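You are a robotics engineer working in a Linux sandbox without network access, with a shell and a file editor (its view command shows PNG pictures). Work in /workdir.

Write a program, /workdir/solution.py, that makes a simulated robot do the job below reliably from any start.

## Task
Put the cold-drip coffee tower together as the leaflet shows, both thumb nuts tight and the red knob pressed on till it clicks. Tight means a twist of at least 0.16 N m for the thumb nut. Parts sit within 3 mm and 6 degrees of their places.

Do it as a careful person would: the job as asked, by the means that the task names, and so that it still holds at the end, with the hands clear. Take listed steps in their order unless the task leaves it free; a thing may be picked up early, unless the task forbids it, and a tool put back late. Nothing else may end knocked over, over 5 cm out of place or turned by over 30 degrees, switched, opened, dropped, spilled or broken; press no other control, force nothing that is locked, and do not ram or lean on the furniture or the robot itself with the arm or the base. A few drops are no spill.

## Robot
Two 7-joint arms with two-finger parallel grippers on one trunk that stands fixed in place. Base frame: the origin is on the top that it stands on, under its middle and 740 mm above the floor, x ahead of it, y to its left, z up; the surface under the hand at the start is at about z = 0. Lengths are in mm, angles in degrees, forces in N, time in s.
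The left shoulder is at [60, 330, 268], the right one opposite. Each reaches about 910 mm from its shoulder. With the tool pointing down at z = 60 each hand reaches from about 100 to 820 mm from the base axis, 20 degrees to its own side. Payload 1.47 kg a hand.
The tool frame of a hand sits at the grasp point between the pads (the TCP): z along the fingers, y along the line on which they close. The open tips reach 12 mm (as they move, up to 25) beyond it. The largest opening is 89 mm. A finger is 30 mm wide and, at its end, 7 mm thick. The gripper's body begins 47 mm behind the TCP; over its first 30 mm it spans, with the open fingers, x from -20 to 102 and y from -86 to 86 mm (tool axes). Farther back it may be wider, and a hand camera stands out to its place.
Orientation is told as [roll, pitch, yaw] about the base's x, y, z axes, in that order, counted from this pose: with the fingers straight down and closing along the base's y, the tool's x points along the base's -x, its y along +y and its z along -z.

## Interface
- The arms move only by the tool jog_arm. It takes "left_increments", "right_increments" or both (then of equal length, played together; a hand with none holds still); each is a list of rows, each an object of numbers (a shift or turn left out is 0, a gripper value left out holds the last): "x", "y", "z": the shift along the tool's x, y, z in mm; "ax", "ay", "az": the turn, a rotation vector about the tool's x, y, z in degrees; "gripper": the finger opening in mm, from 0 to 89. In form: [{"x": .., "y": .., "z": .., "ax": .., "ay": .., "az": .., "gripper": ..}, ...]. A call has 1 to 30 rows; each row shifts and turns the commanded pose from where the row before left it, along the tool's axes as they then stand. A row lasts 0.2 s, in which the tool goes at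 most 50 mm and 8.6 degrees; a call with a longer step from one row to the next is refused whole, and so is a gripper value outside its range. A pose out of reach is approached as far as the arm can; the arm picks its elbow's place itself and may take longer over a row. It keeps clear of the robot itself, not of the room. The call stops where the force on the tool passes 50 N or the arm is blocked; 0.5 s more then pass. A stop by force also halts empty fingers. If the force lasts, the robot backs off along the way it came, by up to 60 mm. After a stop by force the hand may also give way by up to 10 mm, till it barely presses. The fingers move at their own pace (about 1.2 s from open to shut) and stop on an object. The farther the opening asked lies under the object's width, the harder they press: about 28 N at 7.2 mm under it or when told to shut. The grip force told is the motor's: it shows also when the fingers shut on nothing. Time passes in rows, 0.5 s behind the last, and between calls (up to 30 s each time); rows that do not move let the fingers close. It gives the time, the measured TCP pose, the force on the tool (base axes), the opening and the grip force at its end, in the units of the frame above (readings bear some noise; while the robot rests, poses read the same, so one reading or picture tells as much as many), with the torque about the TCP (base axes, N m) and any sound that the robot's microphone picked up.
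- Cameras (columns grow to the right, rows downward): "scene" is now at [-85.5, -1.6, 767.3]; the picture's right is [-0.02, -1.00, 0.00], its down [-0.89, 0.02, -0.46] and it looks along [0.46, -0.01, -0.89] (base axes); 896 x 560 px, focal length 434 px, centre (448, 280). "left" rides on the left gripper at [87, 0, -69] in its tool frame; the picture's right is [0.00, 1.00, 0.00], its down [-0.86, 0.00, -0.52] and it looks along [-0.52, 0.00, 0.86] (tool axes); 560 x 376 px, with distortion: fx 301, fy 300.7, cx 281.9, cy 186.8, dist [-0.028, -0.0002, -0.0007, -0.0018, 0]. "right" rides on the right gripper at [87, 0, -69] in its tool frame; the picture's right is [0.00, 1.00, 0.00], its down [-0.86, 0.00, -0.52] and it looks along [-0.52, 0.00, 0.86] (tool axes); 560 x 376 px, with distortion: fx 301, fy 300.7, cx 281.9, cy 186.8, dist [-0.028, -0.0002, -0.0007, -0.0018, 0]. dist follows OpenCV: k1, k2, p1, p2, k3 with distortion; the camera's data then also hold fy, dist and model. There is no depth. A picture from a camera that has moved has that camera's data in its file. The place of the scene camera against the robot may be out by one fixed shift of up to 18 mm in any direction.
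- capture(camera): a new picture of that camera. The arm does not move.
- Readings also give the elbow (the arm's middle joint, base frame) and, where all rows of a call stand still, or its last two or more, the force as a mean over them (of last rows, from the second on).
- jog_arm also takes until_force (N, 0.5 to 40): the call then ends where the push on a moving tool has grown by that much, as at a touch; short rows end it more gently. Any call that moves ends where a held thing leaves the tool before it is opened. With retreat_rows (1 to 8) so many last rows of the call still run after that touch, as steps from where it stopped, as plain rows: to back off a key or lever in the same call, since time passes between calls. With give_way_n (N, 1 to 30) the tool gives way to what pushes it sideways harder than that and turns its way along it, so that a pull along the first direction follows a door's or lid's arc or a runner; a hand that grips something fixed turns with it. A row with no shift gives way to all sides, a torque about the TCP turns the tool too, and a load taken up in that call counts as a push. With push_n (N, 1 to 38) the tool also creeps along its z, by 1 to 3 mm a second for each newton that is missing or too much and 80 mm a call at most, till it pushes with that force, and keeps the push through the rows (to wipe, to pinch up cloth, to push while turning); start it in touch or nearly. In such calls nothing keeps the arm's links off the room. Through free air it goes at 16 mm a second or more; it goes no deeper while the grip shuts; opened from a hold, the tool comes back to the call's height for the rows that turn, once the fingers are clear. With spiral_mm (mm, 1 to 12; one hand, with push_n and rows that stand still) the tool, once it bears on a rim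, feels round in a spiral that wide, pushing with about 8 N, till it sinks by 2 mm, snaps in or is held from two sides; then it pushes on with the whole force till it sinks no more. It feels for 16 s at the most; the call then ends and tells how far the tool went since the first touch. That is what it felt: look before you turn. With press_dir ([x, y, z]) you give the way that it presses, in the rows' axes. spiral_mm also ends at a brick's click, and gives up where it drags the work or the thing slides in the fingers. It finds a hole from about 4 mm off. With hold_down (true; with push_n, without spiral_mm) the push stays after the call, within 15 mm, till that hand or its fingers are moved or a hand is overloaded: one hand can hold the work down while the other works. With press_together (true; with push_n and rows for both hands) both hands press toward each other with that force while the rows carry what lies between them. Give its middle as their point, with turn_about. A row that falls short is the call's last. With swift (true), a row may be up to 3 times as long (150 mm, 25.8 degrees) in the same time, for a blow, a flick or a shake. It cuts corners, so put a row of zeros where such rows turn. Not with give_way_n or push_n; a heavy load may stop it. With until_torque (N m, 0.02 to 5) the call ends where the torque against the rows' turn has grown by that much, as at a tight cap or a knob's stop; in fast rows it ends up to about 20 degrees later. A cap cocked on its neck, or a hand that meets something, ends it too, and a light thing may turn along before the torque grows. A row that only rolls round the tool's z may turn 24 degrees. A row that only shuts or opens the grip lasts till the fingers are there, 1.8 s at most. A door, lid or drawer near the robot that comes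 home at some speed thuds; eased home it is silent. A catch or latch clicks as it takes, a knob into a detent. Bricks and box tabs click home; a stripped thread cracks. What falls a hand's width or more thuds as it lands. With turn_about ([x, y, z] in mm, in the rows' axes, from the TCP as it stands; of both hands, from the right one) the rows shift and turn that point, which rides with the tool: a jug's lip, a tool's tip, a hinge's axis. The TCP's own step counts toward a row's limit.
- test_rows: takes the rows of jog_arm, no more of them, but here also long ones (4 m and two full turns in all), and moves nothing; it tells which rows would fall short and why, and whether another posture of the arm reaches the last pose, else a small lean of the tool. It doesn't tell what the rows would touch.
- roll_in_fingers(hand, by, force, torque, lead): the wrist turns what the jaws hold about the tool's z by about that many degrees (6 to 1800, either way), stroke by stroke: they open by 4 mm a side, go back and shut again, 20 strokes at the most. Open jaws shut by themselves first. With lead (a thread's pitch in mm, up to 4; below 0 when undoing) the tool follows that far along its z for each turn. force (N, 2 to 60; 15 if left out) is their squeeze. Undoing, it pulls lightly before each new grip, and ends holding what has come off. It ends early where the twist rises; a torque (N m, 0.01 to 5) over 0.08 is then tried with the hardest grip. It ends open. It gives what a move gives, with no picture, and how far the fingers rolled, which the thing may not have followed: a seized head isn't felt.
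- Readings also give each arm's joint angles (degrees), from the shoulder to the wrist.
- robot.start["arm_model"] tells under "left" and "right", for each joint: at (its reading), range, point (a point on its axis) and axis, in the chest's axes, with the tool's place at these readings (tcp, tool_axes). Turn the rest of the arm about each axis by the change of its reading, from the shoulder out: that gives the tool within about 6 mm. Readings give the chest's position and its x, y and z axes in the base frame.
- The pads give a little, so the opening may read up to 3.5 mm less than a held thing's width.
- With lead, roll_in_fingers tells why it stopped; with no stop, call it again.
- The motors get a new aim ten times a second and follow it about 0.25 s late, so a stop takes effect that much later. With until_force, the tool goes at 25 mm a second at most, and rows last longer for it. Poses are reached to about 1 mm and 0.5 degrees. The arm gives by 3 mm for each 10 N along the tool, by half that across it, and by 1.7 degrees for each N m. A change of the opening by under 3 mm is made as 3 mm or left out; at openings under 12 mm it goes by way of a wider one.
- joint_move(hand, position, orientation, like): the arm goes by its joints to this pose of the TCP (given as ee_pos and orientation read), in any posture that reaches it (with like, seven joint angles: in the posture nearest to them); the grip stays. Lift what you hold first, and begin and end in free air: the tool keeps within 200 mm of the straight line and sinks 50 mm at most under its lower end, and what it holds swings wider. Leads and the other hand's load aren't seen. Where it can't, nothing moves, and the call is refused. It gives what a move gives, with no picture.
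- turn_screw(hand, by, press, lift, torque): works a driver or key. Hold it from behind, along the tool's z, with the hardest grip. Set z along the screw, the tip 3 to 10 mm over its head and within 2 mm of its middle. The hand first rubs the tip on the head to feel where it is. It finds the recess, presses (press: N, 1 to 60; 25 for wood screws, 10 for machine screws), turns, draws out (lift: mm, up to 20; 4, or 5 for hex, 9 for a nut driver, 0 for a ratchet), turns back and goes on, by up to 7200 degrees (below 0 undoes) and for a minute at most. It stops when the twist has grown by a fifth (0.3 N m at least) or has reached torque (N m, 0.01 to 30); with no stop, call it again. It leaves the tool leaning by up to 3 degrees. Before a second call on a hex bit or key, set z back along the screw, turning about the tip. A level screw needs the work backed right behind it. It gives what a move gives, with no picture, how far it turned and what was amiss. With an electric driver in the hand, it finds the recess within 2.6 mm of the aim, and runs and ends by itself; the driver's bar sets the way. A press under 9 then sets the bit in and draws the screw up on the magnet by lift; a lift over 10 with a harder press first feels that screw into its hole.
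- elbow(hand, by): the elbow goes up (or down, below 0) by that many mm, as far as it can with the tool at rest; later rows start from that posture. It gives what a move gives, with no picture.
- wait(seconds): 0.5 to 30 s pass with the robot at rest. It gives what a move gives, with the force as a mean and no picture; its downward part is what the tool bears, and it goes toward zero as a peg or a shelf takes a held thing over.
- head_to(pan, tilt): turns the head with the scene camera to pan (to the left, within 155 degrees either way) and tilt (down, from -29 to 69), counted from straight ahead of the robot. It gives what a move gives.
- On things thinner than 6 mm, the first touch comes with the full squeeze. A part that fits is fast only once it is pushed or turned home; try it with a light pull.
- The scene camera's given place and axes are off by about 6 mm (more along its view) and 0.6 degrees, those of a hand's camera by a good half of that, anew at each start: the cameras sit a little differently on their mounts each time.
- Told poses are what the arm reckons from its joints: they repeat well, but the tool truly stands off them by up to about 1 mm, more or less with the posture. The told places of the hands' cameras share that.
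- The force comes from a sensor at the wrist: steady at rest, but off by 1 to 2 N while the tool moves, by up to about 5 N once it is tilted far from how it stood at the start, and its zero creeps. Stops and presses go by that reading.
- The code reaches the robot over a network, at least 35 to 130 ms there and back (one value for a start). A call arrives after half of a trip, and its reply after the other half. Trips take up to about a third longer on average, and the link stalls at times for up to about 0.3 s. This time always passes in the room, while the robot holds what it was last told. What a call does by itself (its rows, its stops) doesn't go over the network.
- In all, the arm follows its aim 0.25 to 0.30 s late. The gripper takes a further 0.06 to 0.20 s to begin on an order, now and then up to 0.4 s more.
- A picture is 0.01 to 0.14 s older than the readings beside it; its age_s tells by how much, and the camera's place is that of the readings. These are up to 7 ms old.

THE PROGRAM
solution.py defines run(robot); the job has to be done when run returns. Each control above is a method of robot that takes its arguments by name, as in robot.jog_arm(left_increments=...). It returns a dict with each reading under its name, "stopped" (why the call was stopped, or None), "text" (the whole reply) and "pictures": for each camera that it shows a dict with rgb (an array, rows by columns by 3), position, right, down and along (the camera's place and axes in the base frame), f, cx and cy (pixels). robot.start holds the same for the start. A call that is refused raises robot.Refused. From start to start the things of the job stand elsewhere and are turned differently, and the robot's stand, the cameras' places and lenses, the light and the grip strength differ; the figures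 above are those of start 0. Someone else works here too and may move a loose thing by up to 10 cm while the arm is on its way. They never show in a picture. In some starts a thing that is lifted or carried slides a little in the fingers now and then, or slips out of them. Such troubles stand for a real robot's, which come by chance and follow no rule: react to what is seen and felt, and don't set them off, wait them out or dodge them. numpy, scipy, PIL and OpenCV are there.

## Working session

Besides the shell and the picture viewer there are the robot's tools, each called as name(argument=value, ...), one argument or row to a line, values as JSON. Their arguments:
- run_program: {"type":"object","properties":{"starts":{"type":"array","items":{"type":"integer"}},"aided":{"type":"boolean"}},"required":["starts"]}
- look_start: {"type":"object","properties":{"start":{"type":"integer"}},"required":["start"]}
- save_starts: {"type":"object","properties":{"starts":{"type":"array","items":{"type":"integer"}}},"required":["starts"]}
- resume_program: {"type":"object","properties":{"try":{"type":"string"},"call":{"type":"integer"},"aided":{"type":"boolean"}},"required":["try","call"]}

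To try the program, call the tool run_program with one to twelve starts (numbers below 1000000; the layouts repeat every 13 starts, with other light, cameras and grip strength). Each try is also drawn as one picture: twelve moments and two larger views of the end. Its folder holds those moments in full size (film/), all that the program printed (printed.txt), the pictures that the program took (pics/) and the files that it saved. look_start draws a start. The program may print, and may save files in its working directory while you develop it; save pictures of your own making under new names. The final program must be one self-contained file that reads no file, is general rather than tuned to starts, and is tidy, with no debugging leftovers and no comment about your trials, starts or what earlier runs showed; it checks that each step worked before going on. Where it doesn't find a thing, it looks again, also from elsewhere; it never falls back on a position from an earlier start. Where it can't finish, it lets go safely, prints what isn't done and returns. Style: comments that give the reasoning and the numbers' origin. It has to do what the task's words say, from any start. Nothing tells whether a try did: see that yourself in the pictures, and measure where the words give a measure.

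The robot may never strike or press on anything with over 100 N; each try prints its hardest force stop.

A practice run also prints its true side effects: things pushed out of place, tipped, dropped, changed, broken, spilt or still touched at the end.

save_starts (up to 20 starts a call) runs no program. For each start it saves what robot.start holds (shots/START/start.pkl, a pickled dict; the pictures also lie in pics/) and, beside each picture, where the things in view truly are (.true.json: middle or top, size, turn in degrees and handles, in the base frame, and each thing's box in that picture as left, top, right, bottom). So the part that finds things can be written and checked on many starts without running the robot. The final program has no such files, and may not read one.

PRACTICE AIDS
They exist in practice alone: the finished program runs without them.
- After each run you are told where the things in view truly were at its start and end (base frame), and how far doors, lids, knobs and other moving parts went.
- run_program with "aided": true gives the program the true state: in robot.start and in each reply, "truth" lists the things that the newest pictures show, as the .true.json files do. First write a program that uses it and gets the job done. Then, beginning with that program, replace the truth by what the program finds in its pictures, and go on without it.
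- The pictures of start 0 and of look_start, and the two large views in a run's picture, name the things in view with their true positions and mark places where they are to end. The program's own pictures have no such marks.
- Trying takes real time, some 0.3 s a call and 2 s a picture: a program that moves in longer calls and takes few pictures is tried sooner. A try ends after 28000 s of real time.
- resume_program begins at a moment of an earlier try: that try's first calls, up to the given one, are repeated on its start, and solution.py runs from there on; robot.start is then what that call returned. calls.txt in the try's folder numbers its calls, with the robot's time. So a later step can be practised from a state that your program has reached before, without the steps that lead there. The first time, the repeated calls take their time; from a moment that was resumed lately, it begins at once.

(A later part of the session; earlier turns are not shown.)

```bash
cd /workdir; cat src/00_head.py src/10_shapes.py
```

```text
"""Assembles the cold-drip coffee tower."""

import collections
import functools
import itertools

import cv2
import numpy as np
from scipy.spatial import ConvexHull
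from scipy.spatial.transform import Rotation

UP = np.array([0.0, 0.0, 1.0])
DOWN = np.diag([-1.0, 1.0, -1.0])  # the tool's axes at roll = pitch = yaw = 0
SEE_THROUGH = ("glass", "blue")


def heading(degrees):
    a = np.radians(degrees)
    return np.stack([np.cos(a), np.sin(a), np.zeros_like(a)], -1)


def bearing(v):
    return float(np.degrees(np.arctan2(v[1], v[0])))


def wrap(degrees, period=360):
    return (degrees + period / 2) % period - period / 2


def turn(vector):
    """The rotation matrix of a rotation vector in degrees."""
    return cv2.Rodrigues(np.radians(np.asarray(vector, float)))[0]


def turn_z(degrees):
    return turn(UP * degrees)


def turn_vector(R):
    return Rotation.from_matrix(R).as_rotvec(degrees=True)


def righting(axis):
    """The shortest turn that stands an axis upright."""
    across = np.cross(axis, UP)
    return turn(unit(across) * np.degrees(np.arctan2(length(across), axis[2])))


def unit(v):
    return v / np.maximum(np.linalg.norm(v, axis=-1, keepdims=True), 1e-9)


def flat(v):
    """A vector's level part."""
    return np.asarray(v, float) * (1, 1, 0)


def length(v):
    return float(np.linalg.norm(v))


def tool_axes(camera, tilt=0.0):
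    """The tool's axes with the fingers down and the camera on the side of that
    bearing; `tilt` swings the fingertips toward the camera's side."""
    return turn_z(camera + 180) @ DOWN @ turn((0, tilt, 0))


def camera_side(R):
    """The bearing of the hand's camera; the closing line gives it at any tilt."""
    return bearing(R[:, 1]) + 90


class Trouble(Exception):
    """Something did not go as planned."""


# ---------------------------------------------------------------- shapes

class Solid:
    """An upright prism in its thing's frame: a rectangle of half sizes `half`
    grown by the radius r (r_top at the top), so a cylinder if half is zero.
    `holes` are (x, radius) pairs on its long axis; one sees `through` some."""

    def __init__(self, colour, z0, z1, r, r_top=None, half=(0, 0), at=(0, 0), holes=(), through=False):
        self.colour, self.z0, self.z1, self.holes, self.through = colour, z0, z1, holes, through
        self.r0, self.r1 = r, r if r_top is None else r_top
        self.half, self.at = np.array(half, float), np.array(at, float)

    def distance(self, pts):
        """Signed distance of points from the surface, below 0 inside."""
        xy = pts[..., :2] - self.at
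        z = pts[..., 2]
        q = np.abs(xy) - self.half
        side = np.linalg.norm(np.maximum(q, 0), axis=-1) + np.minimum(q.max(-1), 0)
        side = side - np.interp(z, (self.z0, self.z1), (self.r0, self.r1))
        for x, r in self.holes:
            side = np.maximum(side, r - np.hypot(xy[..., 0] - x, xy[..., 1]))
        lid = np.maximum(self.z0 - z, z - self.z1)
        outside = np.hypot(np.maximum(side, 0), np.maximum(lid, 0))
        return outside + np.minimum(np.maximum(side, lid), 0)

    def outline(self, top, step):
        """Points about `step` apart round the top or foot, and their outward normals."""
        r, z = (self.r1, self.z1) if top else (self.r0, self.z0)
        n = max(2, int(r * np.pi / 2 / step + 0.5))
        signs = np.array([(1, 1), (-1, 1), (-1, -1), (1, -1), (1, 1)]) * self.half
        pts, normals = [], []
        for k in range(4):
            arc = heading(90 * (k + (np.arange(n) + 0.5) / n))
            m = int(np.linalg.norm(signs[k + 1] - signs[k]) / step)
            along = (np.arange(m)[:, None] + 0.5) / max(m, 1)
            side = np.tile(heading(90 * (k + 1)), (m, 1))
            core = np.vstack([np.tile(signs[k], (n, 1)), signs[k] + along * (signs[k + 1] - signs[k])])
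            normals.append(np.vstack([arc, side]))
            pts.append(np.c_[core + self.at, np.full(n + m, z)] + r * normals[-1])
        return np.vstack(pts), np.vstack(normals)

    def hole_outline(self, hole, top, step):
        """Points round a hole's upper or lower rim, and their normals into the hole."""
        x, r = hole
        n = max(16, int(2 * np.pi * r / step))
        out = heading(360 * np.arange(n) / n)
        return np.r_[self.at + (x, 0), self.z1 if top else self.z0] + r * out, -out


def post(x):
    return [Solid("brass", 22.4, 24, 11.2, at=(x, 0)), Solid("brass", 24, 118.3, 7.75, at=(x, 0)),
            Solid("brass", 118.3, 195.5, 5.35, at=(x, 0)), Solid("brass", 195.5, 216.3, 2.93, at=(x, 0))]


def board(colour, holes):
    """A shelf: 10 mm thick, but its outline is that of the 9.3 mm under the chamfer."""
    return [Solid(colour, 0, 9.3, 8, half=(67, 21), holes=holes, through=True)]


# The kit's sizes, measured in close views from the hand cameras. Every thing's
# frame has its origin under the middle of its foot, x along its length.
POST_X = 58.0
SHAPES = {
    "base": [Solid("black", 0, 22.4, 1, half=(84, 54), holes=[(0, 30)])] + post(-POST_X) + post(POST_X),
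    "carafe": [Solid("glass", 0, 28.4, 29), Solid("green", 28.4, 34.9, 29.2, holes=[(0, 28.5)]),
               Solid("glass", 34.9, 41.3, 29.2), Solid("glass", 41.3, 51, 29.2, 22.3),
               Solid("glass", 51, 62, 22.5, holes=[(0, 19.7)])],
    "funnel": [Solid("black", 0, 7, 18.5), Solid("black", 7, 17, 24)],
    "walnut": board("brown", [(-POST_X, 6.1), (0, 21.9), (POST_X, 6.1)]),
    "cylinder": [Solid("glass", 0, 29.5, 21), Solid("red", 29.5, 39.7, 26, holes=[(0, 21)]),
                 Solid("glass", 39.7, 58, 21.2, holes=[(0, 18.8)])],
    "filter": [Solid("white", 0, 2, 17), Solid("white", 2, 72, 3)],
    "dish": [Solid("brass", 0, 6, 17, holes=[(0, 4.4)]), Solid("brass", 6, 15, 22.9, holes=[(0, 20)])],
    "beech": board("beech", [(-POST_X, 3.6), (0, 14.8), (POST_X, 3.6)]),
    "nut": [Solid("brass", 0, 5, 7.7), Solid("brass", 5, 15.1, 11.6), Solid("brass", 15.1, 17.8, 8.5, 4.5)],
    "tank": [Solid("blue", 0, 19.5, 14), Solid("blue", 19.5, 78, 28.1, holes=[(0, 25.8)])],
    "valve": [Solid("brass", 0, 8, 3.5), Solid("brass", 8, 30, 7.3), Solid("brass", 30, 33, 12.4),
              Solid("brass", 33, 98, 4), Solid("brass", 98, 107.5, 2.45)],
    "lid": [Solid("brown", 0, 6.5, 24.4), Solid("brown", 6.5, 14.5, 28.1, holes=[(0, 4.7)])],
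    "knob": [Solid("red", 0, 2.7, 7.3, 9.85), Solid("red", 2.7, 13.2, 9.85), Solid("red", 13.2, 16, 9.85, 7.1)],
    "holder": [Solid("beech", 0, 32, 2, half=(60, 28), holes=[(-25, 15)])],
    # The leaflet leans back on a prop; steps of a staircase stand for its slope.
    "leaflet": [Solid("white", 22 * k, 22 * k + 22, 1, half=(209, 95 - 8 * k), at=(0, 8 * k)) for k in range(12)],
    # The robot's own camera mast: pedestal, plate and the pole that leans back.
    "mast": [Solid("black", 0, 50, 51), Solid("black", 50, 84, 38),
             Solid("black", 84, 101, 4, half=(85, 21), at=(-22, 0))]
            + [Solid("black", z, z + 100, 16, half=(16, 0), at=(16 - 0.13 * z, 0)) for z in range(101, 601, 100)],
    # The flange and column under one of its shoulders.
    "column": [Solid("white", 0, 15, 64), Solid("white", 15, 200, 48), Solid("white", 200, 330, 70)],
}


class Thing:
    """A shape at a place: position `p` of its foot and rotation `R`."""

    def __init__(self, kind, p, yaw=0.0, R=None, solids=None):
        self.kind, self.p = kind, np.array(p, float)
        self.R = turn_z(yaw) if R is None else R
        self.solids = solids or SHAPES[kind]
        self.height = max(s.z1 for s in self.solids)
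        self.is_round = not any(s.half.any() for s in self.solids)
        self.radius = max(np.linalg.norm(np.abs(s.at) + s.half) + max(s.r0, s.r1) for s in self.solids)

    @property
    def yaw(self):
        return bearing(self.R[:, 0])

    @property
    def middle(self):
        return self.p + self.R[:, 2] * self.height / 2

    @property
    def lean(self):
        """Degrees between its axis and the upright."""
        return float(np.degrees(np.arccos(np.clip(self.R[2, 2], -1, 1))))

    @property
    def is_toppled(self):
        """On its side or upside down; a shelf is alike from both sides, and is never taken for that."""
        return self.is_round and self.lean > 45

    @property
    def stands(self):
        """Upright on the table, on a shelf that lies there, or in the holder."""
        return self.lean < 3 and self.p[2] < 12

    def world(self, pts):
        return np.asarray(pts, float) @ self.R.T + self.p

    def local(self, pts):
        return (np.asarray(pts, float) - self.p) @ self.R

    def moved(self, p, R=None):
        return Thing(self.kind, p, R=self.R if R is None else R, solids=self.solids)

    def seen_from(self, p, R):
        """The thing in the frame of a tool at that pose."""
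        return self.moved((self.p - p) @ R, R.T @ self.R)

    def carried_by(self, p, R):
        """The reverse: a thing given in a tool's frame, with the tool at that pose."""
        return self.moved(p + R @ self.p, R @ self.R)

    def distance(self, pts, clear=False, exact=40):
        """Signed distance of world points, a lower bound beyond `exact` mm.
        With `clear`, glass counts as air."""
        local = self.local(pts)
        rough = np.maximum(np.hypot(local[..., 0], local[..., 1]) - self.radius, local[..., 2] - self.height)
        near = rough < exact
        if near.any():
            found = [s.distance(local[near]) for s in self.solids if not (clear and s.colour in SEE_THROUGH)]
            rough[near] = np.min(found, axis=0) if found else exact
        return rough

    def rims(self):
        """World points round the top and foot of each of its solids."""
        return self.world(np.vstack([s.outline(top, 6)[0] for s in self.solids for top in (False, True)]))


def tip_reach(opening):
    """How far the fingertips stand beyond the TCP (found by touching the table)."""
    return float(np.interp(opening, (0, 15, 30, 45, 60, 75, 89), (24.4, 25.3, 25.0, 23.8, 21.1, 17.5, 12.6)))


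def fingers(p, R, opening):
    """The two fingers of a hand at that pose, as a thing that hides others."""
    tip = tip_reach(opening)
    solids = []
    for side in (-1, 1):
        solids += [Solid("black", tip - 12, tip, 0.5, half=(15.5, 3.5), at=(0, side * (opening / 2 + 3.5))),
                   Solid("black", tip - 42, tip - 10, 0.5, half=(15.5, 7.5), at=(0, side * (opening / 2 + 7.5))),
                   Solid("black", -70, tip - 38, 0.5, half=(15.5, 18), at=(0, side * (opening / 2 + 20)))]
    return Thing("fingers", p, R=R, solids=solids)


def box(x, y, z):
    """Points 5 mm apart over the faces of a box, given as three (from, to) pairs."""
    ticks = [np.linspace(a, b, int(abs(b - a) / 5) + 2) for a, b in (x, y, z)]
    pts = np.stack(np.meshgrid(*ticks), -1).reshape(-1, 3)
    return pts[((pts == pts.min(0)) | (pts == pts.max(0))).any(1)]


@functools.lru_cache(maxsize=None)
def hand_points(opening):
    """The hand's skin in its tool frame, as measured in the other hand's pictures."""
    tip, inner = tip_reach(opening), opening / 2
    knuckle = np.interp(opening, (0, 24, 58, 89), (56, 65, 79, 87))
    knuckle_z = tip - np.interp(opening, (0, 24, 58, 89), (62, 67, 74, 80))
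    half = [box((-15.5, 15.5), (inner, inner + 7.5), (tip - 11, tip)),
            box((-16, 16), (inner, inner + 15), (tip - 45, tip - 10))]
    for share in np.linspace(0, 1, 9):
        y, z = inner + 17 + share * (knuckle - inner - 17), tip - 45 + share * (knuckle_z - tip + 45)
        half += [box((-8, 8), (y - 4, y), (z - 4, z + 3))]
    half += [box((-8, 8), (52, knuckle), (knuckle_z - 20, knuckle_z))]
    body = [box((-x, x), (-53, 53), z) for x, z in ((21, (-77, -47)), (30, (-105, -77)), (37, (-160, -105)))]
    camera = [box((-57, -30), (-18, 18), (-121, -79)), box((78, 114), (-14, 14), (-102, -66))]
    camera += [box((x, x + 4), (-6, 6), (0.62 * x - 152, 0.62 * x - 136)) for x in range(37, 80, 6)]
    return np.vstack(half + [pts * (1, -1, 1) for pts in half] + body + camera)
```

```bash
cd /workdir; cat src/20_view.py src/30_search.py
```

```text
# ---------------------------------------------------------------- pictures

# Colours as log(red/green), log(blue/green) and log(brightness), each counted
# from the table's own, which takes out the light and the camera's colour cast:
# middle and spread, as sampled from the parts.
COLOURS = {
    "table": ((0.0, 0.0, -0.1), (0.035, 0.035, 0.35)),
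    "glass": ((0.065, 0.085, 0.0), (0.035, 0.035, 0.2)),
    "white": ((0.19, 0.10, 0.2), (0.05, 0.06, 0.25)),
    "black": ((0.19, 0.13, -1.0), (0.09, 0.09, 0.4)),
    "brown": ((0.52, -0.10, -0.75), (0.12, 0.09, 0.3)),
    "beech": ((0.46, -0.29, -0.1), (0.08, 0.08, 0.25)),
    "brass": ((0.47, -0.95, -0.55), (0.14, 0.35, 0.5)),
    "red": ((1.15, 0.0, -0.45), (0.28, 0.15, 0.3)),
    "green": ((-0.12, 0.0, -0.4), (0.03, 0.04, 0.2)),
    "blue": ((-0.05, 0.27, -0.2), (0.08, 0.08, 0.22)),
}
TABLE_RGB = np.array([120.0, 145.0, 127.0])


class View:
    """A picture with its camera's pose (`eye`, and `axes` as columns)."""

    def __init__(self, picture, near=()):
        self.rgb = picture["rgb"]
        self.size = np.array(self.rgb.shape[1::-1])
        self.told_eye = np.array(picture["position"], float)
        told = np.array([picture[k] for k in ("right", "down", "along")], float).T
        self.told_axes = Rotation.from_matrix(told).as_matrix()
        self.told_focal = np.array([picture["f"], picture.get("fy", picture["f"])], float)
        self.centre = np.array([picture["cx"], picture["cy"]], float)
        self.dist = np.array(picture.get("dist", np.zeros(5)), float)
        self.near = list(near)  # the robot's own parts that hide things
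        self.correct(np.zeros(7))
        self.classify()

    def correct(self, mount):
        """Applies a mount error: shift (mm) and turn (degrees) in the camera's
        own axes, and the focal length's error (percent)."""
        self.eye = self.told_eye + self.told_axes @ mount[:3]
        self.axes = self.told_axes @ turn(mount[3:6])
        self.focal = self.told_focal * (1 + mount[6] / 100)

    def classify(self):
        """Balances the picture on the green table and gives each pixel's odds for each colour."""
        soft = cv2.GaussianBlur(self.rgb.astype(np.float32), (0, 0), 0.7) + 6
        few = cv2.resize(soft, None, fx=0.25, fy=0.25, interpolation=cv2.INTER_AREA).reshape(-1, 3)
        u, v = np.log(few[:, 0] / few[:, 1]), np.log(few[:, 2] / few[:, 1])
        green = (u + v < -0.17) & (u < -0.05) & (v < 0) & (v > -0.35) & (few[:, 1] > 60)
        table = np.median(few[green], axis=0) if green.sum() > 50 else TABLE_RGB
        self.even = (self.rgb * (TABLE_RGB / table)).astype(np.float32)
        log = np.log(soft / table.astype(np.float32))
        self.tint = np.dstack([log[..., 0] - log[..., 1], log[..., 2] - log[..., 1], log.mean(2)])
        odds = {}
        for name, (middle, spread) in COLOURS.items():
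            off = (self.tint - np.float32(middle)) / np.float32(spread)
            odds[name] = (1 + np.einsum("ijk,ijk->ij", off, off) / 6) ** -4.5
        total = sum(odds.values()) + 0.002
        self.odds = {name: o / total for name, o in odds.items()}

    def project(self, pts):
        cam = (np.asarray(pts, float) - self.eye) @ self.axes
        depth = np.maximum(cam[..., 2], 1.0)
        # The clip keeps points far outside the picture from folding back into it.
        x, y = np.clip(cam[..., 0] / depth, -2.2, 2.2), np.clip(cam[..., 1] / depth, -2.2, 2.2)
        k1, k2, p1, p2, k3 = self.dist
        r = x * x + y * y
        gain = 1 + r * (k1 + r * (k2 + r * k3))
        bent = np.stack([x * gain + 2 * p1 * x * y + p2 * (r + 2 * x * x),
                         y * gain + p1 * (r + 2 * y * y) + 2 * p2 * x * y], -1)
        return bent * self.focal + self.centre

    def on_level(self, px, z):
        """Where the rays of pixels meet the level z."""
        px = (np.asarray(px, float).reshape(-1, 1, 2) - self.centre) / self.focal
        rays = np.c_[cv2.undistortPoints(px, np.eye(3), self.dist)[:, 0], np.ones(len(px))] @ self.axes.T
        return self.eye + rays * ((z - self.eye[2]) / np.minimum(rays[:, 2], -1e-3))[:, None]

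    def shows(self, px, margin=0):
        return np.all((px >= margin) & (px <= self.size - 1 - margin), axis=-1)

    def sample(self, image, px):
        px = px.astype(np.float32)
        return cv2.remap(image, px[..., 0], px[..., 1], cv2.INTER_LINEAR, borderMode=cv2.BORDER_REPLICATE)

    def cover(self, things):
        """A picture that is 1 where these things show, else 0."""
        mask = np.zeros(self.size[::-1], np.uint8)
        for thing in things:
            for solid in thing.solids:
                pts = thing.world(np.vstack([solid.outline(top, 12)[0] for top in (False, True)]))
                pts = pts[(pts - self.eye) @ self.axes[:, 2] > 15]
                if len(pts) > 2:
                    cv2.fillConvexPoly(mask, cv2.convexHull(self.project(pts).round().astype(np.int32)), 1)
        return cv2.dilate(mask, np.ones((3, 3))).astype(np.float32)

    def share(self, colour, thing, others):
        """How much of a thing's outline has that colour; 0 if too little of it is in sight."""
        own = self.cover([thing])
        seen = own * (1 - self.cover(others + self.near))
        if not self.shows(self.project(thing.middle)) or seen.sum() < max(0.4 * own.sum(), 40):
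            return 0.0
        return float((self.odds[colour] * seen).sum() / seen.sum())

    def hidden(self, pts, things, first=1.5):
        """Which points have one of the things between them and the camera."""
        steps = first + np.r_[np.arange(0, 20, 1.5), np.arange(20, 260, 4.0)]
        gap = np.linalg.norm(self.eye - pts, axis=1, keepdims=True)
        way = pts[:, None] + unit(self.eye - pts)[:, None] * np.minimum(steps, gap)[..., None]
        blocked = np.zeros(len(pts), bool)
        for thing in things + self.near:
            blocked |= (thing.distance(way, clear=True) < -0.15).any(1)
        return blocked


# ---------------------------------------------------------------- fine fit on edges

def solid_edges(solid, solids, eye, focal):
    """The edges that one of a thing's solids shows to an eye, in the thing's frame. Each is
    its points, their directions along it, those away from the solid, and whether it rims a hole."""
    step = 2 * np.linalg.norm(eye - np.r_[solid.at, solid.z1]) / focal
    slope = (solid.r0 - solid.r1) / (solid.z1 - solid.z0)
    in_sight = (eye[2] < solid.z0, eye[2] > solid.z1)  # the faces at its foot and top
    for top in (False, True):
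        if top and any(s.colour == solid.colour and s.z0 == solid.z1 and s.r0 > solid.r1 + 1 for s in solids):
            continue
        p, n = solid.outline(top, step)
        facing = np.einsum("ij,ij->i", unit(n + slope * UP), unit(eye - p))
        # Glass and brass show the whole rim of such a face. A wall seen at a grazing
        # angle mirrors the room, and its two edges get mixed up.
        keep = ((facing < 0) | (solid.colour in SEE_THROUGH + ("brass",))) if in_sight[top] else facing > 0.2
        yield p[keep], np.cross(UP, n[keep]), n[keep], False
    if not solid.half.any() and solid.z1 - solid.z0 > 2.5:
        rel = eye - np.r_[solid.at, solid.z0]
        cosine = (solid.r0 - slope * rel[2]) / max(np.hypot(*rel[:2]), 1e-6)
        n = max(1, int((solid.z1 - solid.z0) / step / 2))
        share = (np.arange(n)[:, None] + 0.5) / n
        for side in (-1, 1) if abs(cosine) < 0.95 else ():
            out = heading(bearing(rel) + side * np.degrees(np.arccos(cosine)))
            low = np.r_[solid.at, solid.z0] + solid.r0 * out
            rise = np.r_[solid.at, solid.z1] + solid.r1 * out - low
            yield low + share * rise, np.tile(unit(rise), (n, 1)), np.tile(out, (n, 1)), False
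    for hole, top in itertools.product(solid.holes, (True, False) if solid.through else (True,)):
        p, n = solid.hole_outline(hole, top, step)
        # Of a through hole only the outline counts: its upper rim is chamfered.
        keep = ((np.einsum("ij,ij->i", n, eye - p) > 0) != in_sight[top]) | (not solid.through)
        yield p[keep], np.cross(UP, n[keep]), n[keep], True


def model_edges(thing, view, others):
    """A thing's visible edge points in its own frame, with their normals in the
    picture (pointing off the thing), their solids' numbers and their weights."""
    eye = thing.local(view.eye)
    # The points of one edge err alike, so those of a long edge count less each.
    edges = [(p, along, away, np.full((len(p), 3), (i, min(1, (12 / len(p)) ** 0.5), of_hole)))
             for i, s in enumerate(thing.solids)
             for p, along, away, of_hole in solid_edges(s, thing.solids, eye, view.focal[0]) if len(p)]
    pts, along, away, tags = (np.vstack(column) for column in zip(*edges))
    owner = tags[:, 0].astype(int)
    px = view.project(thing.world(pts))
    normal = unit(view.project(thing.world(pts + 0.1 * along)) - px)[:, ::-1] * (1, -1)
    outward = np.einsum("ij,ij->i", normal, view.project(thing.world(pts + 0.1 * away)) - px)
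    normal *= np.sign(outward)[:, None]
    keep = view.shows(px, 4)
    # Behind a point a little off an outer edge must not lie the same material, or
    # there is no contrast to go by; and the point must see the camera.
    beside = pts + 0.6 * away
    behind = beside[:, None] + unit(beside - eye)[:, None] * np.r_[0, 2, 4, 7, 10, 14:130:6][:, None]
    colours = np.array([s.colour for s in thing.solids])[owner]
    for i, solid in enumerate(thing.solids):
        same = keep & (colours == solid.colour) & (owner != i) & (tags[:, 2] == 0)
        if solid.colour not in SEE_THROUGH and same.any():
            keep[same] = (solid.distance(behind[same]) > 0).all(1)
    keep[keep] = ~view.hidden(thing.world(pts[keep] + 0.3 * away[keep]), others + [thing])
    model_edges.away = away[keep]
    return pts[keep], normal[keep], owner[keep], tags[keep, 1]


def measure_edges(view, px, normal, colour, reach):
    """Looks along the normals, `reach` pixels each way, for the border of a
    colour. Gives its offsets and a weight from 0 to 1 for their clearness."""
    steps = np.arange(-reach - 3, reach + 3.01, 0.5)
    line = px[:, None] + normal[:, None] * steps[:, None]
    side = normal[:, None, ::-1] * (1, -1)
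    profile = sum(view.sample(view.even, line + k * side) for k in (-1, 0, 1)) / 3
    change = profile[:, 2:] - profile[:, :-2]
    if colour in ("brass", "red", "blue"):
        # Curved, shiny things change in brightness near their border, so a
        # change along their own colour counts little.
        u, v, _ = COLOURS[colour][0]
        own = unit(TABLE_RGB * np.exp([u, 0, v]))
        change = change - 0.8 * (change @ own)[..., None] * own
    strength = np.linalg.norm(change, axis=2)[:, 3:-3]
    odds = view.sample(view.odds[colour], line)
    border = np.clip(odds[:, :-8] - odds[:, 8:], 0, 1)
    steps = steps[4:-4]
    score = strength * np.exp(-0.5 * (steps / reach) ** 2) * (border + (0.02 if reach > 3 else 0.5))
    rows = np.arange(len(px))[:, None]
    best = np.clip(score.argmax(1), 2, len(steps) - 3)[:, None]
    best = best - 1 + strength[rows, best + np.arange(-1, 2)].argmax(1)[:, None]
    a, b, c = strength[rows, best + np.arange(-1, 2)].T
    peak = (b >= a) & (b >= c)
    offset = steps[best[:, 0]] + 0.25 * np.clip((a - c) / np.minimum(a - 2 * b + c, -1e-6), -1, 1)
    full = 6.0 if colour in SEE_THROUGH else 14.0
    return offset, peak * np.clip(b / full - 0.3, 0, 1)


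LAST = []


def fit(free, views, others=(), mount=None, reaches=(9, 6, 3, 2, 2), least=20):
    """Moves things until their edges lie on those of the pictures.

    `free` pairs each thing with how far it may be off: mm along and degrees
    about its own axes. With `mount`, the camera's mount error is fitted too, in
    place. Gives, for each thing, the share of its edge points that were found,
    counted from `least` of them if fewer are in sight."""
    spread = np.concatenate([np.asarray(s, float) for _, s in free] + [[4, 4, 4, 0.6, 0.6, 0.6, 0.3]])
    if mount is None:
        spread[-7:] = 0
    total = np.zeros(len(spread))
    if mount is not None:
        total[-7:] = mount
    things = [thing for thing, _ in free]
    for reach in reaches:
        rows, offsets, weights, source = [], [], [], []
        LAST.clear()
        for view, (k, thing) in itertools.product(views, enumerate(things)):
            rest = [t for t in things + list(others) if t is not thing]
            pts, normal, owner, worth = model_edges(thing, view, rest)
            if not len(pts):
                continue
            world = thing.world(pts)
            px = view.project(world)
            offset, weight = np.zeros(len(px)), np.zeros(len(px))
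            colours = np.array([thing.solids[i].colour for i in owner])
            for colour in set(colours):
                m = colours == colour
                offset[m], weight[m] = measure_edges(view, px[m], normal[m], colour, reach)
            # How far each point moves along its normal for 1 mm along x, y and z.
            slope = np.stack([np.einsum("ij,ij->i", normal, view.project(world + 0.01 * e) - px) * 100
                              for e in np.eye(3)], 1)
            row = np.zeros((len(px), len(spread)))
            own = slope @ thing.R
            row[:, 6 * k:6 * k + 6] = np.c_[own, np.radians(np.cross(pts, own))]
            row[:, -7:] = np.c_[-slope @ view.told_axes, -np.radians(np.cross(world - view.eye, slope)) @ view.axes,
                                np.einsum("ij,ij->i", normal, px - view.centre) / 100]
            rows.append(row), offsets.append(offset), weights.append(weight * worth), source.append(np.full(len(px), k))
            LAST.append((view, thing, pts, owner, model_edges.away, own, colours))
        if not rows:
            return [0.0] * len(things)
        rows, offsets, weights, source = map(np.concatenate, (rows, offsets, weights, source))
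        # Neighbouring points err alike, so each counts as if it were good to 1.5 px only.
        scaled = rows * spread / 1.5
        prior = np.divide(total, spread, out=np.zeros_like(total), where=spread > 0)
        step = np.zeros(len(spread))
        for cut in np.geomspace(1.5 * reach, max(0.9, 0.4 * reach), 6):
            miss = offsets - rows @ (step * spread)
            w = weights * np.clip(1 - (miss / cut) ** 2, 0, 1) ** 2
            step = np.linalg.solve(scaled.T @ (scaled * w[:, None]) + np.eye(len(spread)),
                                   scaled.T @ (w * offsets / 1.5) - prior)
        step *= spread
        total += step
        for k, thing in enumerate(things):
            thing.p = thing.p + thing.R @ step[6 * k:6 * k + 3]
            thing.R = thing.R @ turn(step[6 * k + 3:6 * k + 6])
        if mount is not None:
            mount[:] = total[-7:]
            for view in views:
                view.correct(mount)
    found = (np.abs(offsets - rows @ step) < 0.8) & (weights > 0.05)
    fit.last = (rows, offsets - rows @ step, weights, source, spread, total)
    return [float(found[source == k].sum() / max((source == k).sum(), least)) for k in range(len(things))]


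# ---------------------------------------------------------------- search

def cut(colour, z, r, half=(0, 0), holes=()):
    """A level cut through a thing: its colour and height, its outline, and the
    outline of the band round it, in which that colour is not expected."""
    return colour, z, Solid(colour, -1e3, 1e3, r, half=half, holes=holes), Solid(colour, -1e3, 1e3, r + 12, half=half)


def leaflet_cut(z, front):
    """A strip of the leaflet's sloping face; it has a border only at its ends and under its foot."""
    middle = 0.73 * z - 81
    return ("white", z, Solid("white", -1e3, 1e3, 0, half=(209, 14), at=(0, middle)),
            Solid("white", -1e3, 1e3, 0, half=(270, 14 + front / 2), at=(0, middle - front / 2)))


# What to look for. A tall thing is cut twice: only at its true place do both cuts fit.
CUTS = {
    "leaflet": [leaflet_cut(0, 20), leaflet_cut(0, 20), leaflet_cut(50, 0), leaflet_cut(100, 0)],
    "base": [cut("black", 4, 1, (84, 54)), cut("black", 22, 1, (84, 54))],
    "carafe": [cut("glass", 3, 29), cut("glass", 45, 27), cut("glass", 62, 23)],
    "funnel": [cut("black", 12, 24)],
    "walnut": [cut("brown", 7, 8, (67, 21), [(0, 20)])],
    "cylinder": [cut("red", 35, 26, holes=[(0, 19)])],
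    "filter": [cut("white", 1, 17)],
    "dish": [cut("brass", 12, 23)],
    "beech": [cut("beech", 7, 8, (67, 21), [(0, 13)])],
    "nut": [cut("brass", 12, 11.7)],
    "tank": [cut("blue", 21, 28), cut("blue", 77, 28)],
    "lid": [cut("brown", 12, 28)],
    "knob": [cut("red", 7, 10)],
    "holder": [cut("beech", 3, 2, (60, 28)), cut("beech", 31, 2, (60, 28))],
}
CELL = 2.5  # mm; about a pixel of the scene camera


class Map:
    """Pictures laid over each other on the table, within `reach` mm of a middle."""

    def __init__(self, views, middle=(400, 0), reach=(560, 720)):
        self.views = views
        ticks = [np.arange(m - r, m + r, CELL) for m, r in zip(middle, np.broadcast_to(reach, 2))]
        self.grid = np.stack(np.meshgrid(*ticks, [0.0], indexing="ij"), -1)[:, :, 0]
        self.pixels = {}

    def evidence(self, colour, z, masks):
        """For each cell of the level z: 1 if it has that colour, -1 if one sees the
        table through it, 0 if it is hidden. One view's say is enough for 0.8."""
        if z not in self.pixels:
            coarse = self.grid[::4, ::4] + z * UP
            size = (4 * coarse.shape[1], 4 * coarse.shape[0])
            self.pixels[z] = [cv2.resize(view.project(coarse + (1.5 * CELL, 1.5 * CELL, 0)).astype(np.float32), size)
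                              [:self.grid.shape[0], :self.grid.shape[1]] for view in self.views]
        votes = np.zeros(self.grid.shape[:2] + (2,), np.float32)
        for view, px, mask in zip(self.views, self.pixels[z], masks):
            odds = np.dstack([view.odds[colour] * mask, view.odds["table"] * mask])
            votes += cv2.remap(odds, px, None, cv2.INTER_LINEAR)
        return (votes[..., 0] - votes[..., 1]) / (votes.sum(2) + 0.25)

    @staticmethod
    def patterns(inner, outer, yaw):
        """Weights for the mean inside an outline and for that in the band round it."""
        n = int((length(np.abs(outer.at) + outer.half) + outer.r0) / CELL) + 1
        ticks = CELL * np.arange(-n, n + 1)
        pts = np.stack(np.meshgrid(ticks, ticks, [0.0], indexing="ij"), -1)[:, :, 0] @ turn_z(yaw)
        gap = inner.distance(pts)
        inside = np.clip(0.5 - gap / CELL, 0, 1)
        band = np.clip(np.minimum(gap - 1.5, -outer.distance(pts)) / CELL, 0, 1)
        return np.float32(inside / inside.sum()), np.float32(band / band.sum())

    def best(self, kind, known):
        """The likeliest place for a thing among the known ones, and its score from
        0 to 1: its colour must show inside its outline, and the table round it."""
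        thing = Thing(kind, (0, 0, 0))
        masks = [1 - view.cover(known + view.near) for view in self.views]
        layers = [(self.evidence(colour, z, masks), inner, outer) for colour, z, inner, outer in CUTS[kind]]
        free = np.ones(self.grid.shape[:2], np.float32)
        for other in known:
            # Parts may stand on a shelf, but not in anything else.
            if other.height > 10 or not thing.is_round:
                free[other.distance(self.grid + 3 * UP) < 5] = 0

        def at_yaw(yaw):
            inside, band = np.mean([[cv2.filter2D(layer, -1, weights, borderType=cv2.BORDER_CONSTANT)
                                     for weights in self.patterns(inner, outer, yaw)]
                                    for layer, inner, outer in layers], axis=0)
            score = free * np.sqrt(np.maximum(inside, 0) * np.maximum(-band, 0))
            return float(score.max()), yaw, np.unravel_index(score.argmax(), score.shape)

        found = at_yaw(0.0)
        if not thing.is_round:
            found = max(map(at_yaw, np.arange(0, 360 if kind == "leaflet" else 180, 10.0)))
            found = max(map(at_yaw, found[1] + np.arange(-4, 4.1, 2)))
        return found[0], Thing(kind, self.grid[found[2]], found[1])
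```

```bash
cd /workdir; cat src/35_locate.py src/40_arm.py src/50_cell.py
```

```text
# ---------------------------------------------------------------- search in any pose

def main_colour(kind):
    return "brass" if kind == "valve" else CUTS[kind][0][0]


def flipped(thing):
    """The thing turned end over end about its middle."""
    return thing.moved(thing.world((0, 0, thing.height)), thing.R @ turn((180, 0, 0)))


class Space:
    """Pictures laid over each other in a box of cells, to find a part that has fallen
    and may lie in any way. Each cell gets a vote on its colour and one on an edge."""

    def __init__(self, kind, views, known, low, high, cell):
        self.kind, self.low, self.cell = kind, np.array(low, float), cell
        grid = np.stack(np.meshgrid(*(np.arange(a, b, cell) for a, b in zip(low, high)), indexing="ij"), -1)
        self.shape, self.grid = np.array(grid.shape[:3]), grid.reshape(-1, 3)
        colour = main_colour(kind)
        filled, alike, opaque = np.zeros((3, len(self.grid)), bool)
        for thing in known:
            near = np.flatnonzero(thing.distance(self.grid, exact=cell) < cell / 3)
            for solid in thing.solids:
                inside = near[solid.distance(thing.local(self.grid[near])) < cell / 3]
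                filled[inside], alike[inside] = True, solid.colour == colour
                opaque[inside] = solid.colour not in SEE_THROUGH
        large = [thing for thing in known if thing.height > 250]
        votes = sum(self.votes(view, colour, filled, alike, opaque, large) for view in views)
        self.colour, self.edge = votes[0] / (votes[1] + 0.5), votes[2] / (votes[3] + 0.5)
        self.colour[(self.grid[:, 2] < -1) | (opaque & (self.grid[:, 2] > 0))] = -0.7

        rng, thing = np.random.default_rng(0), Thing(kind, (0, 0, 0))
        body = []
        for solid in thing.solids:
            pts, normals = solid.outline(False, 4)
            if solid.colour == colour:
                body += [pts - 1.2 * normals + rise * UP for rise in np.arange(1, solid.z1 - solid.z0, 3)]
        self.body, self.rims = rng.choice(np.vstack(body), 80), rng.choice(thing.rims(), 80)

    def votes(self, view, colour, filled, alike, opaque, large):
        """One view's votes on colour and edges, each with a 1 where it has a say. It has none on
        cells behind known things, and none on the colour of cells in front of one of that colour."""
        px, depth = view.project(self.grid), (self.grid - view.eye) @ view.axes[:, 2]
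        shown = view.shows(px) & (depth > 20)
        column, row = np.clip(px.round().astype(int), 0, view.size - 1).T
        patch = row // 4 * view.size[0] + column // 4
        # Painted from far to near, so the nearest known cell stays in each patch of 4 pixels.
        order = np.flatnonzero(filled & shown)
        order = order[np.argsort(-depth[order])]
        wall, same = np.full(patch.max() + 1, np.inf), np.zeros(patch.max() + 1, bool)
        same[patch[order]] = alike[order]
        wall[patch[order[opaque[order]]]] = depth[order[opaque[order]]]
        seen = shown & (depth < wall[patch] + self.cell) & (view.cover(large + view.near)[row, column] == 0)
        says = seen & ~same[patch]
        slope = np.dstack([cv2.Scharr(view.even, cv2.CV_32F, *way) / 16 for way in ((1, 0), (0, 1))])
        edges = cv2.GaussianBlur(np.clip(np.linalg.norm(slope, axis=2) / 20 - 0.25, 0, 1), (0, 0), 1.2)
        return np.array([says * (2 * view.odds[colour][row, column] - 1), says, seen * edges[row, column], seen])

    def mean(self, votes, pts, p, R):
        """The mean vote at these points of the part, for each of many poses."""
        cells = np.rint((pts @ R.transpose(0, 2, 1) + p[:, None] - self.low) / self.cell).astype(int)
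        inside = ((cells >= 0) & (cells < self.shape)).all(-1)
        index = np.ravel_multi_index(np.moveaxis(cells, -1, 0), self.shape, mode="clip")
        return np.where(inside, votes[index], -0.7).mean(1)

    def score(self, p, R):
        return self.mean(self.colour, self.body, p, R) + self.mean(self.edge, self.rims, p, R)

    def poses(self, count):
        """The best distinct poses: many random ones are tried, and the best of them improved by small random steps."""
        rng, n = np.random.default_rng(0), 60000
        odds = np.exp(6 * self.colour)
        anchors = self.grid[rng.choice(len(odds), n, p=odds / odds.sum())]
        # Most parts come to rest upright, upside down or on their side.
        leans = np.where(rng.random(n) < 0.3, rng.uniform(0, 180, n), rng.choice((0, 0, 90, 180), n))
        R = Rotation.from_euler("ZYZ", np.c_[rng.uniform(0, 360, n), leans, rng.uniform(0, 360, n)], degrees=True).as_matrix()
        p = anchors - np.einsum("nij,nj->ni", R, rng.choice(self.body, n))
        best = np.argsort(-self.score(p, R))[:250]
        p, R, rows = p[best], R[best], np.arange(250)
        middle = self.body.mean(0)
        for size in np.geomspace(1.5, 0.3, 14):
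            # The first of the 24 steps from each pose is none.
            steps = rng.normal(size=(250, 24, 6)) * size * (np.arange(24) > 0)[:, None]
            turned = Rotation.from_rotvec(8 * steps[..., :3].reshape(-1, 3), degrees=True).as_matrix() @ np.repeat(R, 24, 0)
            moved = np.repeat(p + R @ middle, 24, 0) + self.cell * steps[..., 3:].reshape(-1, 3) - turned @ middle
            best = 24 * rows + self.score(moved, turned).reshape(250, 24).argmax(1)
            p, R = moved[best], turned[best]
        things = []
        for k in np.argsort(-self.score(p, R)):
            thing = Thing(self.kind, p[k], R=R[k])
            if all(length(t.middle - thing.middle) > 3 * self.cell or abs(t.R[:, 2] @ R[k][:, 2]) < 0.9 for t in things):
                things.append(thing)
        return things[:count]


def locate(kind, views, known, spot, guesses):
    """The pose of a fallen part near a spot that the views bear out best, and a score for it."""
    space = Space(kind, views, known, flat(spot) - (135, 135, 3), spot + (135, 135, 110), 3.0)
    poses = space.poses(4)
    results = []
    for thing in guesses + poses + [flipped(t) for t in poses if t.is_round]:
        spread = (4, 4, 4, 8, 8, 0 if thing.is_round else 5)
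        found, = fit([(thing, spread)], views, known, reaches=(9, 6, 4, 3, 2, 2), least=100)
        colour = space.mean(space.colour, space.body, thing.p[None], thing.R[None])[0]
        results.append((found + colour / 3, thing))
        note("  pose", found, colour, thing.middle, thing.lean)
    return max(results, key=lambda pair: pair[0])


# ---------------------------------------------------------------- arms

class Link:
    """The robot, the newest of each of its readings, and the sounds it has heard."""

    def __init__(self, robot):
        self.robot, self.now, self.sounds = robot, dict(robot.start), []

    def __call__(self, control, **arguments):
        try:
            reply = getattr(self.robot, control)(**arguments)
        except self.robot.Refused as refusal:
            raise Trouble(f"{control} was refused: {refusal}") from None
        self.now.update(reply)
        if reply.get("heard"):
            self.sounds.append(str(reply["heard"]))
        return reply


class Arm:
    """One arm: its kinematics, its moves, its camera and what it holds."""

    def __init__(self, link, side):
        self.link, self.side = link, side
        model, chest = link.now["arm_model"][side], np.array(link.now["chest position"])
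        chest_axes = np.array(link.now["chest axes"])
        self.rest = np.array(model["at"])
        self.limits = np.array(model["range"]) + (4, -4)
        self.pivots = np.array(model["point"]) @ chest_axes + chest
        self.axles = unit(np.array(model["axis"]) @ chest_axes)
        self.rest_p = np.array(model["tcp"]) @ chest_axes + chest
        self.rest_R = Rotation.from_matrix((np.array(model["tool_axes"]) @ chest_axes).T).as_matrix()
        self.shoulder = flat(self.pivots[0])
        (p, R), picture = self.pose, link.now["pictures"][side]
        self.camera = (picture["position"] - p) @ R, np.array([picture[k] for k in ("right", "down", "along")]) @ R
        self.mount = np.zeros(7)  # the camera's mount error, see View.correct
        self.held = None  # the held thing, in the tool's frame
        self.grasp = None  # how it was gripped
        self.lost = None  # the last thing that slipped out, as it hung in the fingers
        self.set_home(self.raised(0))
        self.aim = self.pose  # rows add to the commanded pose, so it is tracked here

    def reading(self, name):
        return np.array(self.link.now[f"{self.side}_{name}"], float)

    @property
    def pose(self):
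        angles = self.reading("orientation")
        return self.reading("ee_pos"), Rotation.from_euler("xyz", angles, degrees=True).as_matrix() @ DOWN

    @property
    def opening(self):
        return float(self.reading("grip_width"))

    @property
    def is_parked(self):
        return length(self.pose[0] - self.chain(self.home)[0]) < 10

    def chain(self, joints):
        """The tool's pose and each joint's point and axis at these angles."""
        R, shift = np.eye(3), np.zeros(3)
        points, axles = np.zeros((7, 3)), np.zeros((7, 3))
        for k, change in enumerate(joints - self.rest):
            points[k], axles[k] = R @ self.pivots[k] + shift, R @ self.axles[k]
            R = R @ turn(self.axles[k] * change)
            shift = points[k] - R @ self.pivots[k]
        return R @ self.rest_p + shift, R @ self.rest_R, points, axles

    def polar(self, p, R):
        """Bearing and distance from the shoulder, and the hand's turn against that bearing."""
        out = flat(p) - self.shoulder
        return bearing(out), length(out), wrap(camera_side(R) - bearing(out))

    def solve(self, p, R):
        """Joint angles for a pose with the elbow straight up, or None. Past 150
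        degrees of wrist turn the arm would leave that posture by itself."""
        around, _, twist = self.polar(p, R)
        if abs(twist) > 150:
            return None
        side = np.sign(self.shoulder[1])
        joints = np.array([-side * around, 0, 0, 90, 0, 90, side * twist])
        for _ in range(30):
            at, axes, points, axles = self.chain(joints)
            # 200 mm count as much as a radian; the last row holds the third joint at zero.
            miss = np.r_[(p - at) / 200, np.radians(turn_vector(R @ axes.T)), -0.01 * np.radians(joints[2])]
            if length(miss[:6]) < 0.0005:
                return joints
            slope = np.vstack([np.cross(axles, at - points).T / 200, axles.T, 0.01 * np.eye(7)[2]])
            step = np.degrees(np.linalg.solve(slope.T @ slope + 1e-6 * np.eye(7), slope.T @ miss))
            joints = np.clip(joints + step * min(1, 25 / np.abs(step).max()), *self.limits.T)
        return None

    def raised(self, around):
        """The posture with the hand drawn in high over everything, at that bearing."""
        return self.solve(self.shoulder + 230 * heading(around) + 540 * UP, tool_axes(around))

    def balls(self, joints):
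        """Centres and radii of balls that cover the arm from the upper arm to the wrist."""
        points = self.chain(joints)[2]
        links = [np.linspace(points[a], points[b], n) for a, b, n in ((1, 3, 6), (3, 5, 8), (5, 6, 3))]
        return np.vstack(links), np.r_[np.full(14, 62.0), 62, 58, 45]

    def set_home(self, joints):
        """Notes the posture in which it parks, and balls that cover it there, with hand and column."""
        centres, radii = self.balls(joints)
        ends = [self.chain(joints)[0] + 60 * UP, self.shoulder + 100 * UP, self.shoulder + 180 * UP]
        self.home, self.parked = joints, (np.vstack([centres, ends]), np.r_[radii, 105, 62, 62])

    def body(self):
        """The arm and its hand as they stand, as things that hide others."""
        (p, R), points = self.pose, self.chain(self.reading("joint angles"))[2]
        parts = [Thing("hand", p, R=R, solids=[Solid("black", -170, 30, 20, half=(75, 70), at=(25, 0))])]
        for a, b in zip(points[[1, 3, 5]], points[[3, 5, 6]]):
            along = Rotation.align_vectors([b - a], [UP])[0].as_matrix()
            parts.append(Thing("link", a, R=along, solids=[Solid("white", -60, length(b - a) + 60, 70)]))
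        return parts

    def order(self, control, **arguments):
        """Sends a move and tells whether it was stopped. The pads give by up to
        3.5 mm; if the fingers end closer than that, the held part is gone."""
        stopped = bool(self.link(control, **arguments)["stopped"])
        if self.held and self.opening < self.grasp.width - 3.5:
            self.lost, self.held, self.aim = self.held.carried_by(*self.pose), None, self.pose
            raise Trouble(f"the {self.lost.kind} slipped out of the fingers")
        return stopped

    def jog(self, rows, **options):
        options[f"{self.side}_increments"] = rows
        return self.order("jog_arm", **{name: value for name, value in options.items() if value is not None})

    def move(self, poses, step=40.0, touch=None, rest=1):
        """Goes through the poses in straight lines, `step` mm a row. With `touch`
        it stops at that many newtons. Tells whether it was stopped."""
        way = [self.aim]
        for p, R in poses:
            p0, R0 = way[-1]
            swing = turn_vector(R0.T @ R)
            n = int(max(length(p - p0) / step, length(swing) / 8)) + 1
            way += [(p0 + (p - p0) * k / n, R0 @ turn(swing * k / n)) for k in range(1, n + 1)]
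        way += [way[-1]] * rest
        while len(way) > 1:
            leg, way = way[:31], way[30:]
            rows = [dict(zip(("x", "y", "z", "ax", "ay", "az"), np.r_[(b - a) @ A, turn_vector(A.T @ B)].tolist()))
                    for (a, A), (b, B) in zip(leg, leg[1:])]
            if self.jog(rows, until_force=touch):
                # A stop leaves the commanded pose on the line, where the tool has got to.
                here = self.pose[0]
                line = [(a + (b - a) * share, A) for (a, A), (b, _) in zip(leg, leg[1:]) for share in np.linspace(0, 1, 41)]
                self.aim = min(line, key=lambda pose: length(pose[0] - here))
                return True
            self.aim = leg[-1]
        return False

    def go(self, poses, step=40.0, touch=None):
        """A move through free air, which must end where it was sent."""
        p, R = poses[-1]
        for _ in range(3):
            if self.move(poses, step, touch):
                raise Trouble(f"the {self.side} hand met something on its way")
            if length(self.pose[0] - p) < 2.0 and length(turn_vector(self.pose[1].T @ R)) < 0.8:
                return
            if length(self.pose[0] - p) > 15:
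                break
            self.aim, poses = self.pose, [(p, R)]
        self.aim = self.pose
        raise Trouble(f"the {self.side} hand fell short")

    def shift(self, by, step=40.0, touch=None):
        return self.move([(self.aim[0] + by, self.aim[1])], step, touch)

    def swing(self, joints):
        """Goes by the joints, all evenly, so the elbow stays up; rows would let it
        sag sideways. Legs of 50 degrees keep the tool near the straight line."""
        start = self.reading("joint angles")
        legs = int(np.abs(joints - start)[:4].max() / 50) + 1
        for like in np.linspace(start, joints, legs + 1)[1:]:
            p, R = self.chain(like)[:2]
            angles = Rotation.from_matrix(R @ DOWN).as_euler("xyz", degrees=True)
            if self.order("joint_move", hand=self.side, position=p.tolist(), orientation=angles.tolist(), like=like.tolist()):
                self.aim = self.pose
                raise Trouble(f"the {self.side} hand was stopped on its way")
            self.aim = p, R

    def press(self, force, rows=1, **yielding):
        """Pushes straight down with that force, giving way or feeling round as asked."""
        self.jog([{}] * rows, push_n=force, press_dir=(-UP @ self.pose[1]).tolist(), **yielding)
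        self.aim = self.pose

    def roll(self, by, sink=0.0, step=24.0, torque=None):
        """Turns the tool about its z, going `sink` mm along it. With `torque` it stops
        at that many N m. Tells whether it was stopped."""
        n = int(abs(by) / step) + 1
        stopped = self.jog([{"az": by / n, "z": sink / n}] * n, until_torque=torque)
        self.aim = self.pose
        return stopped

    def grip(self, opening):
        self.jog([{"gripper": float(np.clip(opening, 0, 89))}])

    def let_go(self, opening):
        """Opens the hand, and gives what it held at the place where it is now."""
        part, self.held = self.held.carried_by(*self.pose), None
        self.grip(opening)
        return part

    def skin(self, opening=None):
        """Points on the hand and on what it holds, in the tool's frame."""
        own = hand_points(round(self.opening if opening is None else opening))
        return np.vstack([own, self.held.rims()]) if self.held else own

    def look(self, near):
        """A picture from the hand's camera, once the arm has come to rest."""
        self.order("wait", seconds=0.5)
        picture, (p, R) = self.link("capture", camera=self.side)["pictures"][self.side], self.pose
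        # The camera's told place wanders by 1 mm against the tool's; a held part must not.
        right, down, along = self.camera[1] @ R.T
        picture = dict(picture, position=p + R @ self.camera[0], right=right, down=down, along=along)
        view = View(picture, [fingers(p, R, self.opening)] + near)
        view.correct(self.mount)
        return view


# ---------------------------------------------------------------- getting about

class Cell:
    """What is known of the table, and clear ways for the hands over it."""

    def __init__(self, robot):
        self.link = Link(robot)
        self.arms = [Arm(self.link, side) for side in ("left", "right")]
        self.fixed = [Thing("mast", (0, 0, 0))] + [Thing("column", arm.shoulder) for arm in self.arms]
        self.loose = []  # all that stands about on the table
        self.tower = []  # the base and the parts on it
        self.unseen = []  # room to keep out of while a fallen part may stick up there
        self.fallen = {}  # by kind, where parts were last known that may lie in any way now
        self.table = self.room = None  # outlines, as rows of (normal, offset)

    @property
    def base(self):
        return self.tower[0]

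    def things(self, *but):
        return [t for t in self.fixed + self.loose + self.tower if t not in but]

    def move_tower(self, base):
        """Notes a new place of the base, flat on the table; the parts on it go with it."""
        riders = [part.seen_from(self.base.p, self.base.R) for part in self.tower]
        for part, rider in zip(self.tower, riders):
            moved = rider.carried_by(flat(base.p), turn_z(base.yaw))
            part.p, part.R = moved.p, moved.R

    def other(self, arm):
        return self.arms[1 - self.arms.index(arm)]

    def gap(self, arm, joints, skin, but=()):
        """The least distance of arm, hand and load from anything, up to 30 mm."""
        if joints is None:
            return -np.inf
        p, R = arm.chain(joints)[:2]
        skin = p + skin @ R.T
        centres, radii = arm.balls(joints)
        gap = 30.0 if skin[:, 2].min() > 1.5 else 0.0
        for thing in self.things(*but) + self.unseen:
            if length(flat(thing.p - p)) < thing.radius + 260:
                gap = min(gap, thing.distance(skin).min())
            if thing.height + thing.p[2] > 100 and thing.kind != "column":
                gap = min(gap, (thing.distance(centres, exact=100) - radii).min())
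        if self.room is not None:
            gap = min(gap, depth_in(self.room, skin[::7]).min(), (depth_in(self.room, centres) - radii).min())
        # The other arm is parked while this one moves; the robot refuses to come within 85 mm of it.
        theirs, sizes = self.other(arm).parked
        mine, own = np.vstack([centres, skin[::40]]), np.r_[radii, np.zeros(len(skin[::40]))]
        gap = min(gap, (np.linalg.norm(mine[:, None] - theirs, axis=2) - own[:, None] - sizes).min() - 85)
        return float(gap)

    def way_gap(self, arm, poses, skin, but=(), least=-np.inf):
        """The least gap along a row of poses; it gives up once that is under `least`."""
        gap = np.inf
        for p, R in poses:
            gap = min(gap, self.gap(arm, arm.solve(p, R), skin, but))
            if gap < least or gap == -np.inf:
                break
        return gap

    def climb(self, arm, p, R, margin):
        """Clear poses from this one upward, drawn in or out where straight up isn't clear."""
        skin, poses = arm.skin(), [(p, R)]
        margin = min(margin, self.way_gap(arm, poses, skin) - 1)
        out = unit(flat(p) - arm.shoulder)
        while p[2] < 520:
            steps = (p + 25 * UP + aside * out for aside in (0, -20, 20, -40))
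            p = next((q for q in steps if self.way_gap(arm, [(q, R)], skin) > margin), None)
            if p is None:
                break
            poses.append((p, R))
        return poses

    def can_swing(self, arm, start, end, margin):
        """Whether the even turn of all joints from one posture to another is clear."""
        if start is None or end is None:
            return False
        skin = arm.skin()
        # So many degrees of each joint move the hand by about 25 mm.
        n = int((np.abs(end - start) / (2.5, 2.5, 4, 3.5, 8, 8, 12)).max()) + 2
        ends = min(self.gap(arm, joints, skin) for joints in (start, end))
        least = max(min(margin, ends - 2), 2)
        # Every fourth posture first: most ways that fail do so for a long stretch.
        way = np.linspace(start, end, n)
        return all(self.gap(arm, joints, skin) > least for k in (2, 0, 1, 3) for joints in way[k::4])

    def travel(self, arm, p, R):
        """Takes the hand to a pose: up, across by the joints and down, as low as is clear."""
        self.park(self.other(arm))
        # The valve in its holder, 114 mm, is the tallest part that might stand there unseen.
        lowest = 130 - min((arm.skin() @ axes.T)[:, 2].min() for axes in (R, arm.aim[1]))
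        side = np.sign(arm.shoulder[1])
        for margin in (20, 7):
            up, down = self.climb(arm, *arm.aim, margin), self.climb(arm, p, R, margin)
            tops = [[k for k, (q, _) in enumerate(way) if q[2] >= min(lowest, way[-1][0][2])][::2] for way in (up, down)]
            for around, (i, j) in itertools.product((None, -35 * side), sorted(itertools.product(*tops), key=sum)):
                stops = [arm.solve(*up[i]) if i else arm.reading("joint angles"), arm.solve(*down[j])]
                if around is not None:
                    # A detour by a point in front of the shoulder, where the elbow has most room.
                    front = arm.shoulder + 330 * heading(around) + max(up[i][0][2], down[j][0][2], 380) * UP
                    stops.insert(1, arm.solve(front, tool_axes(around)))
                if all(self.can_swing(arm, a, b, margin) for a, b in zip(stops, stops[1:])):
                    if i:
                        arm.go(up[1:i + 1])
                    for joints in stops[1:]:
                        arm.swing(joints)
                    if j:
                        arm.go(down[j - 1::-1])
                    return
        raise Trouble(f"the {arm.side} hand has no clear way")

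    def park(self, arm):
        if not arm.is_parked:
            self.travel(arm, *arm.chain(arm.home)[:2])

    def choose_homes(self):
        """Each arm parks as far round to its own side as there is room."""
        for arm in self.arms:
            for around in (50, 25):
                home = arm.raised(around * np.sign(arm.shoulder[1]))
                if self.gap(arm, home, hand_points(89)) > 20:
                    arm.set_home(home)
                    arm.swing(home)
                    break


def depth_in(outline, pts):
    """How far points lie inside a convex outline."""
    return -(pts[..., :2] @ outline[:, :2].T + outline[:, 2]).max(-1)
```

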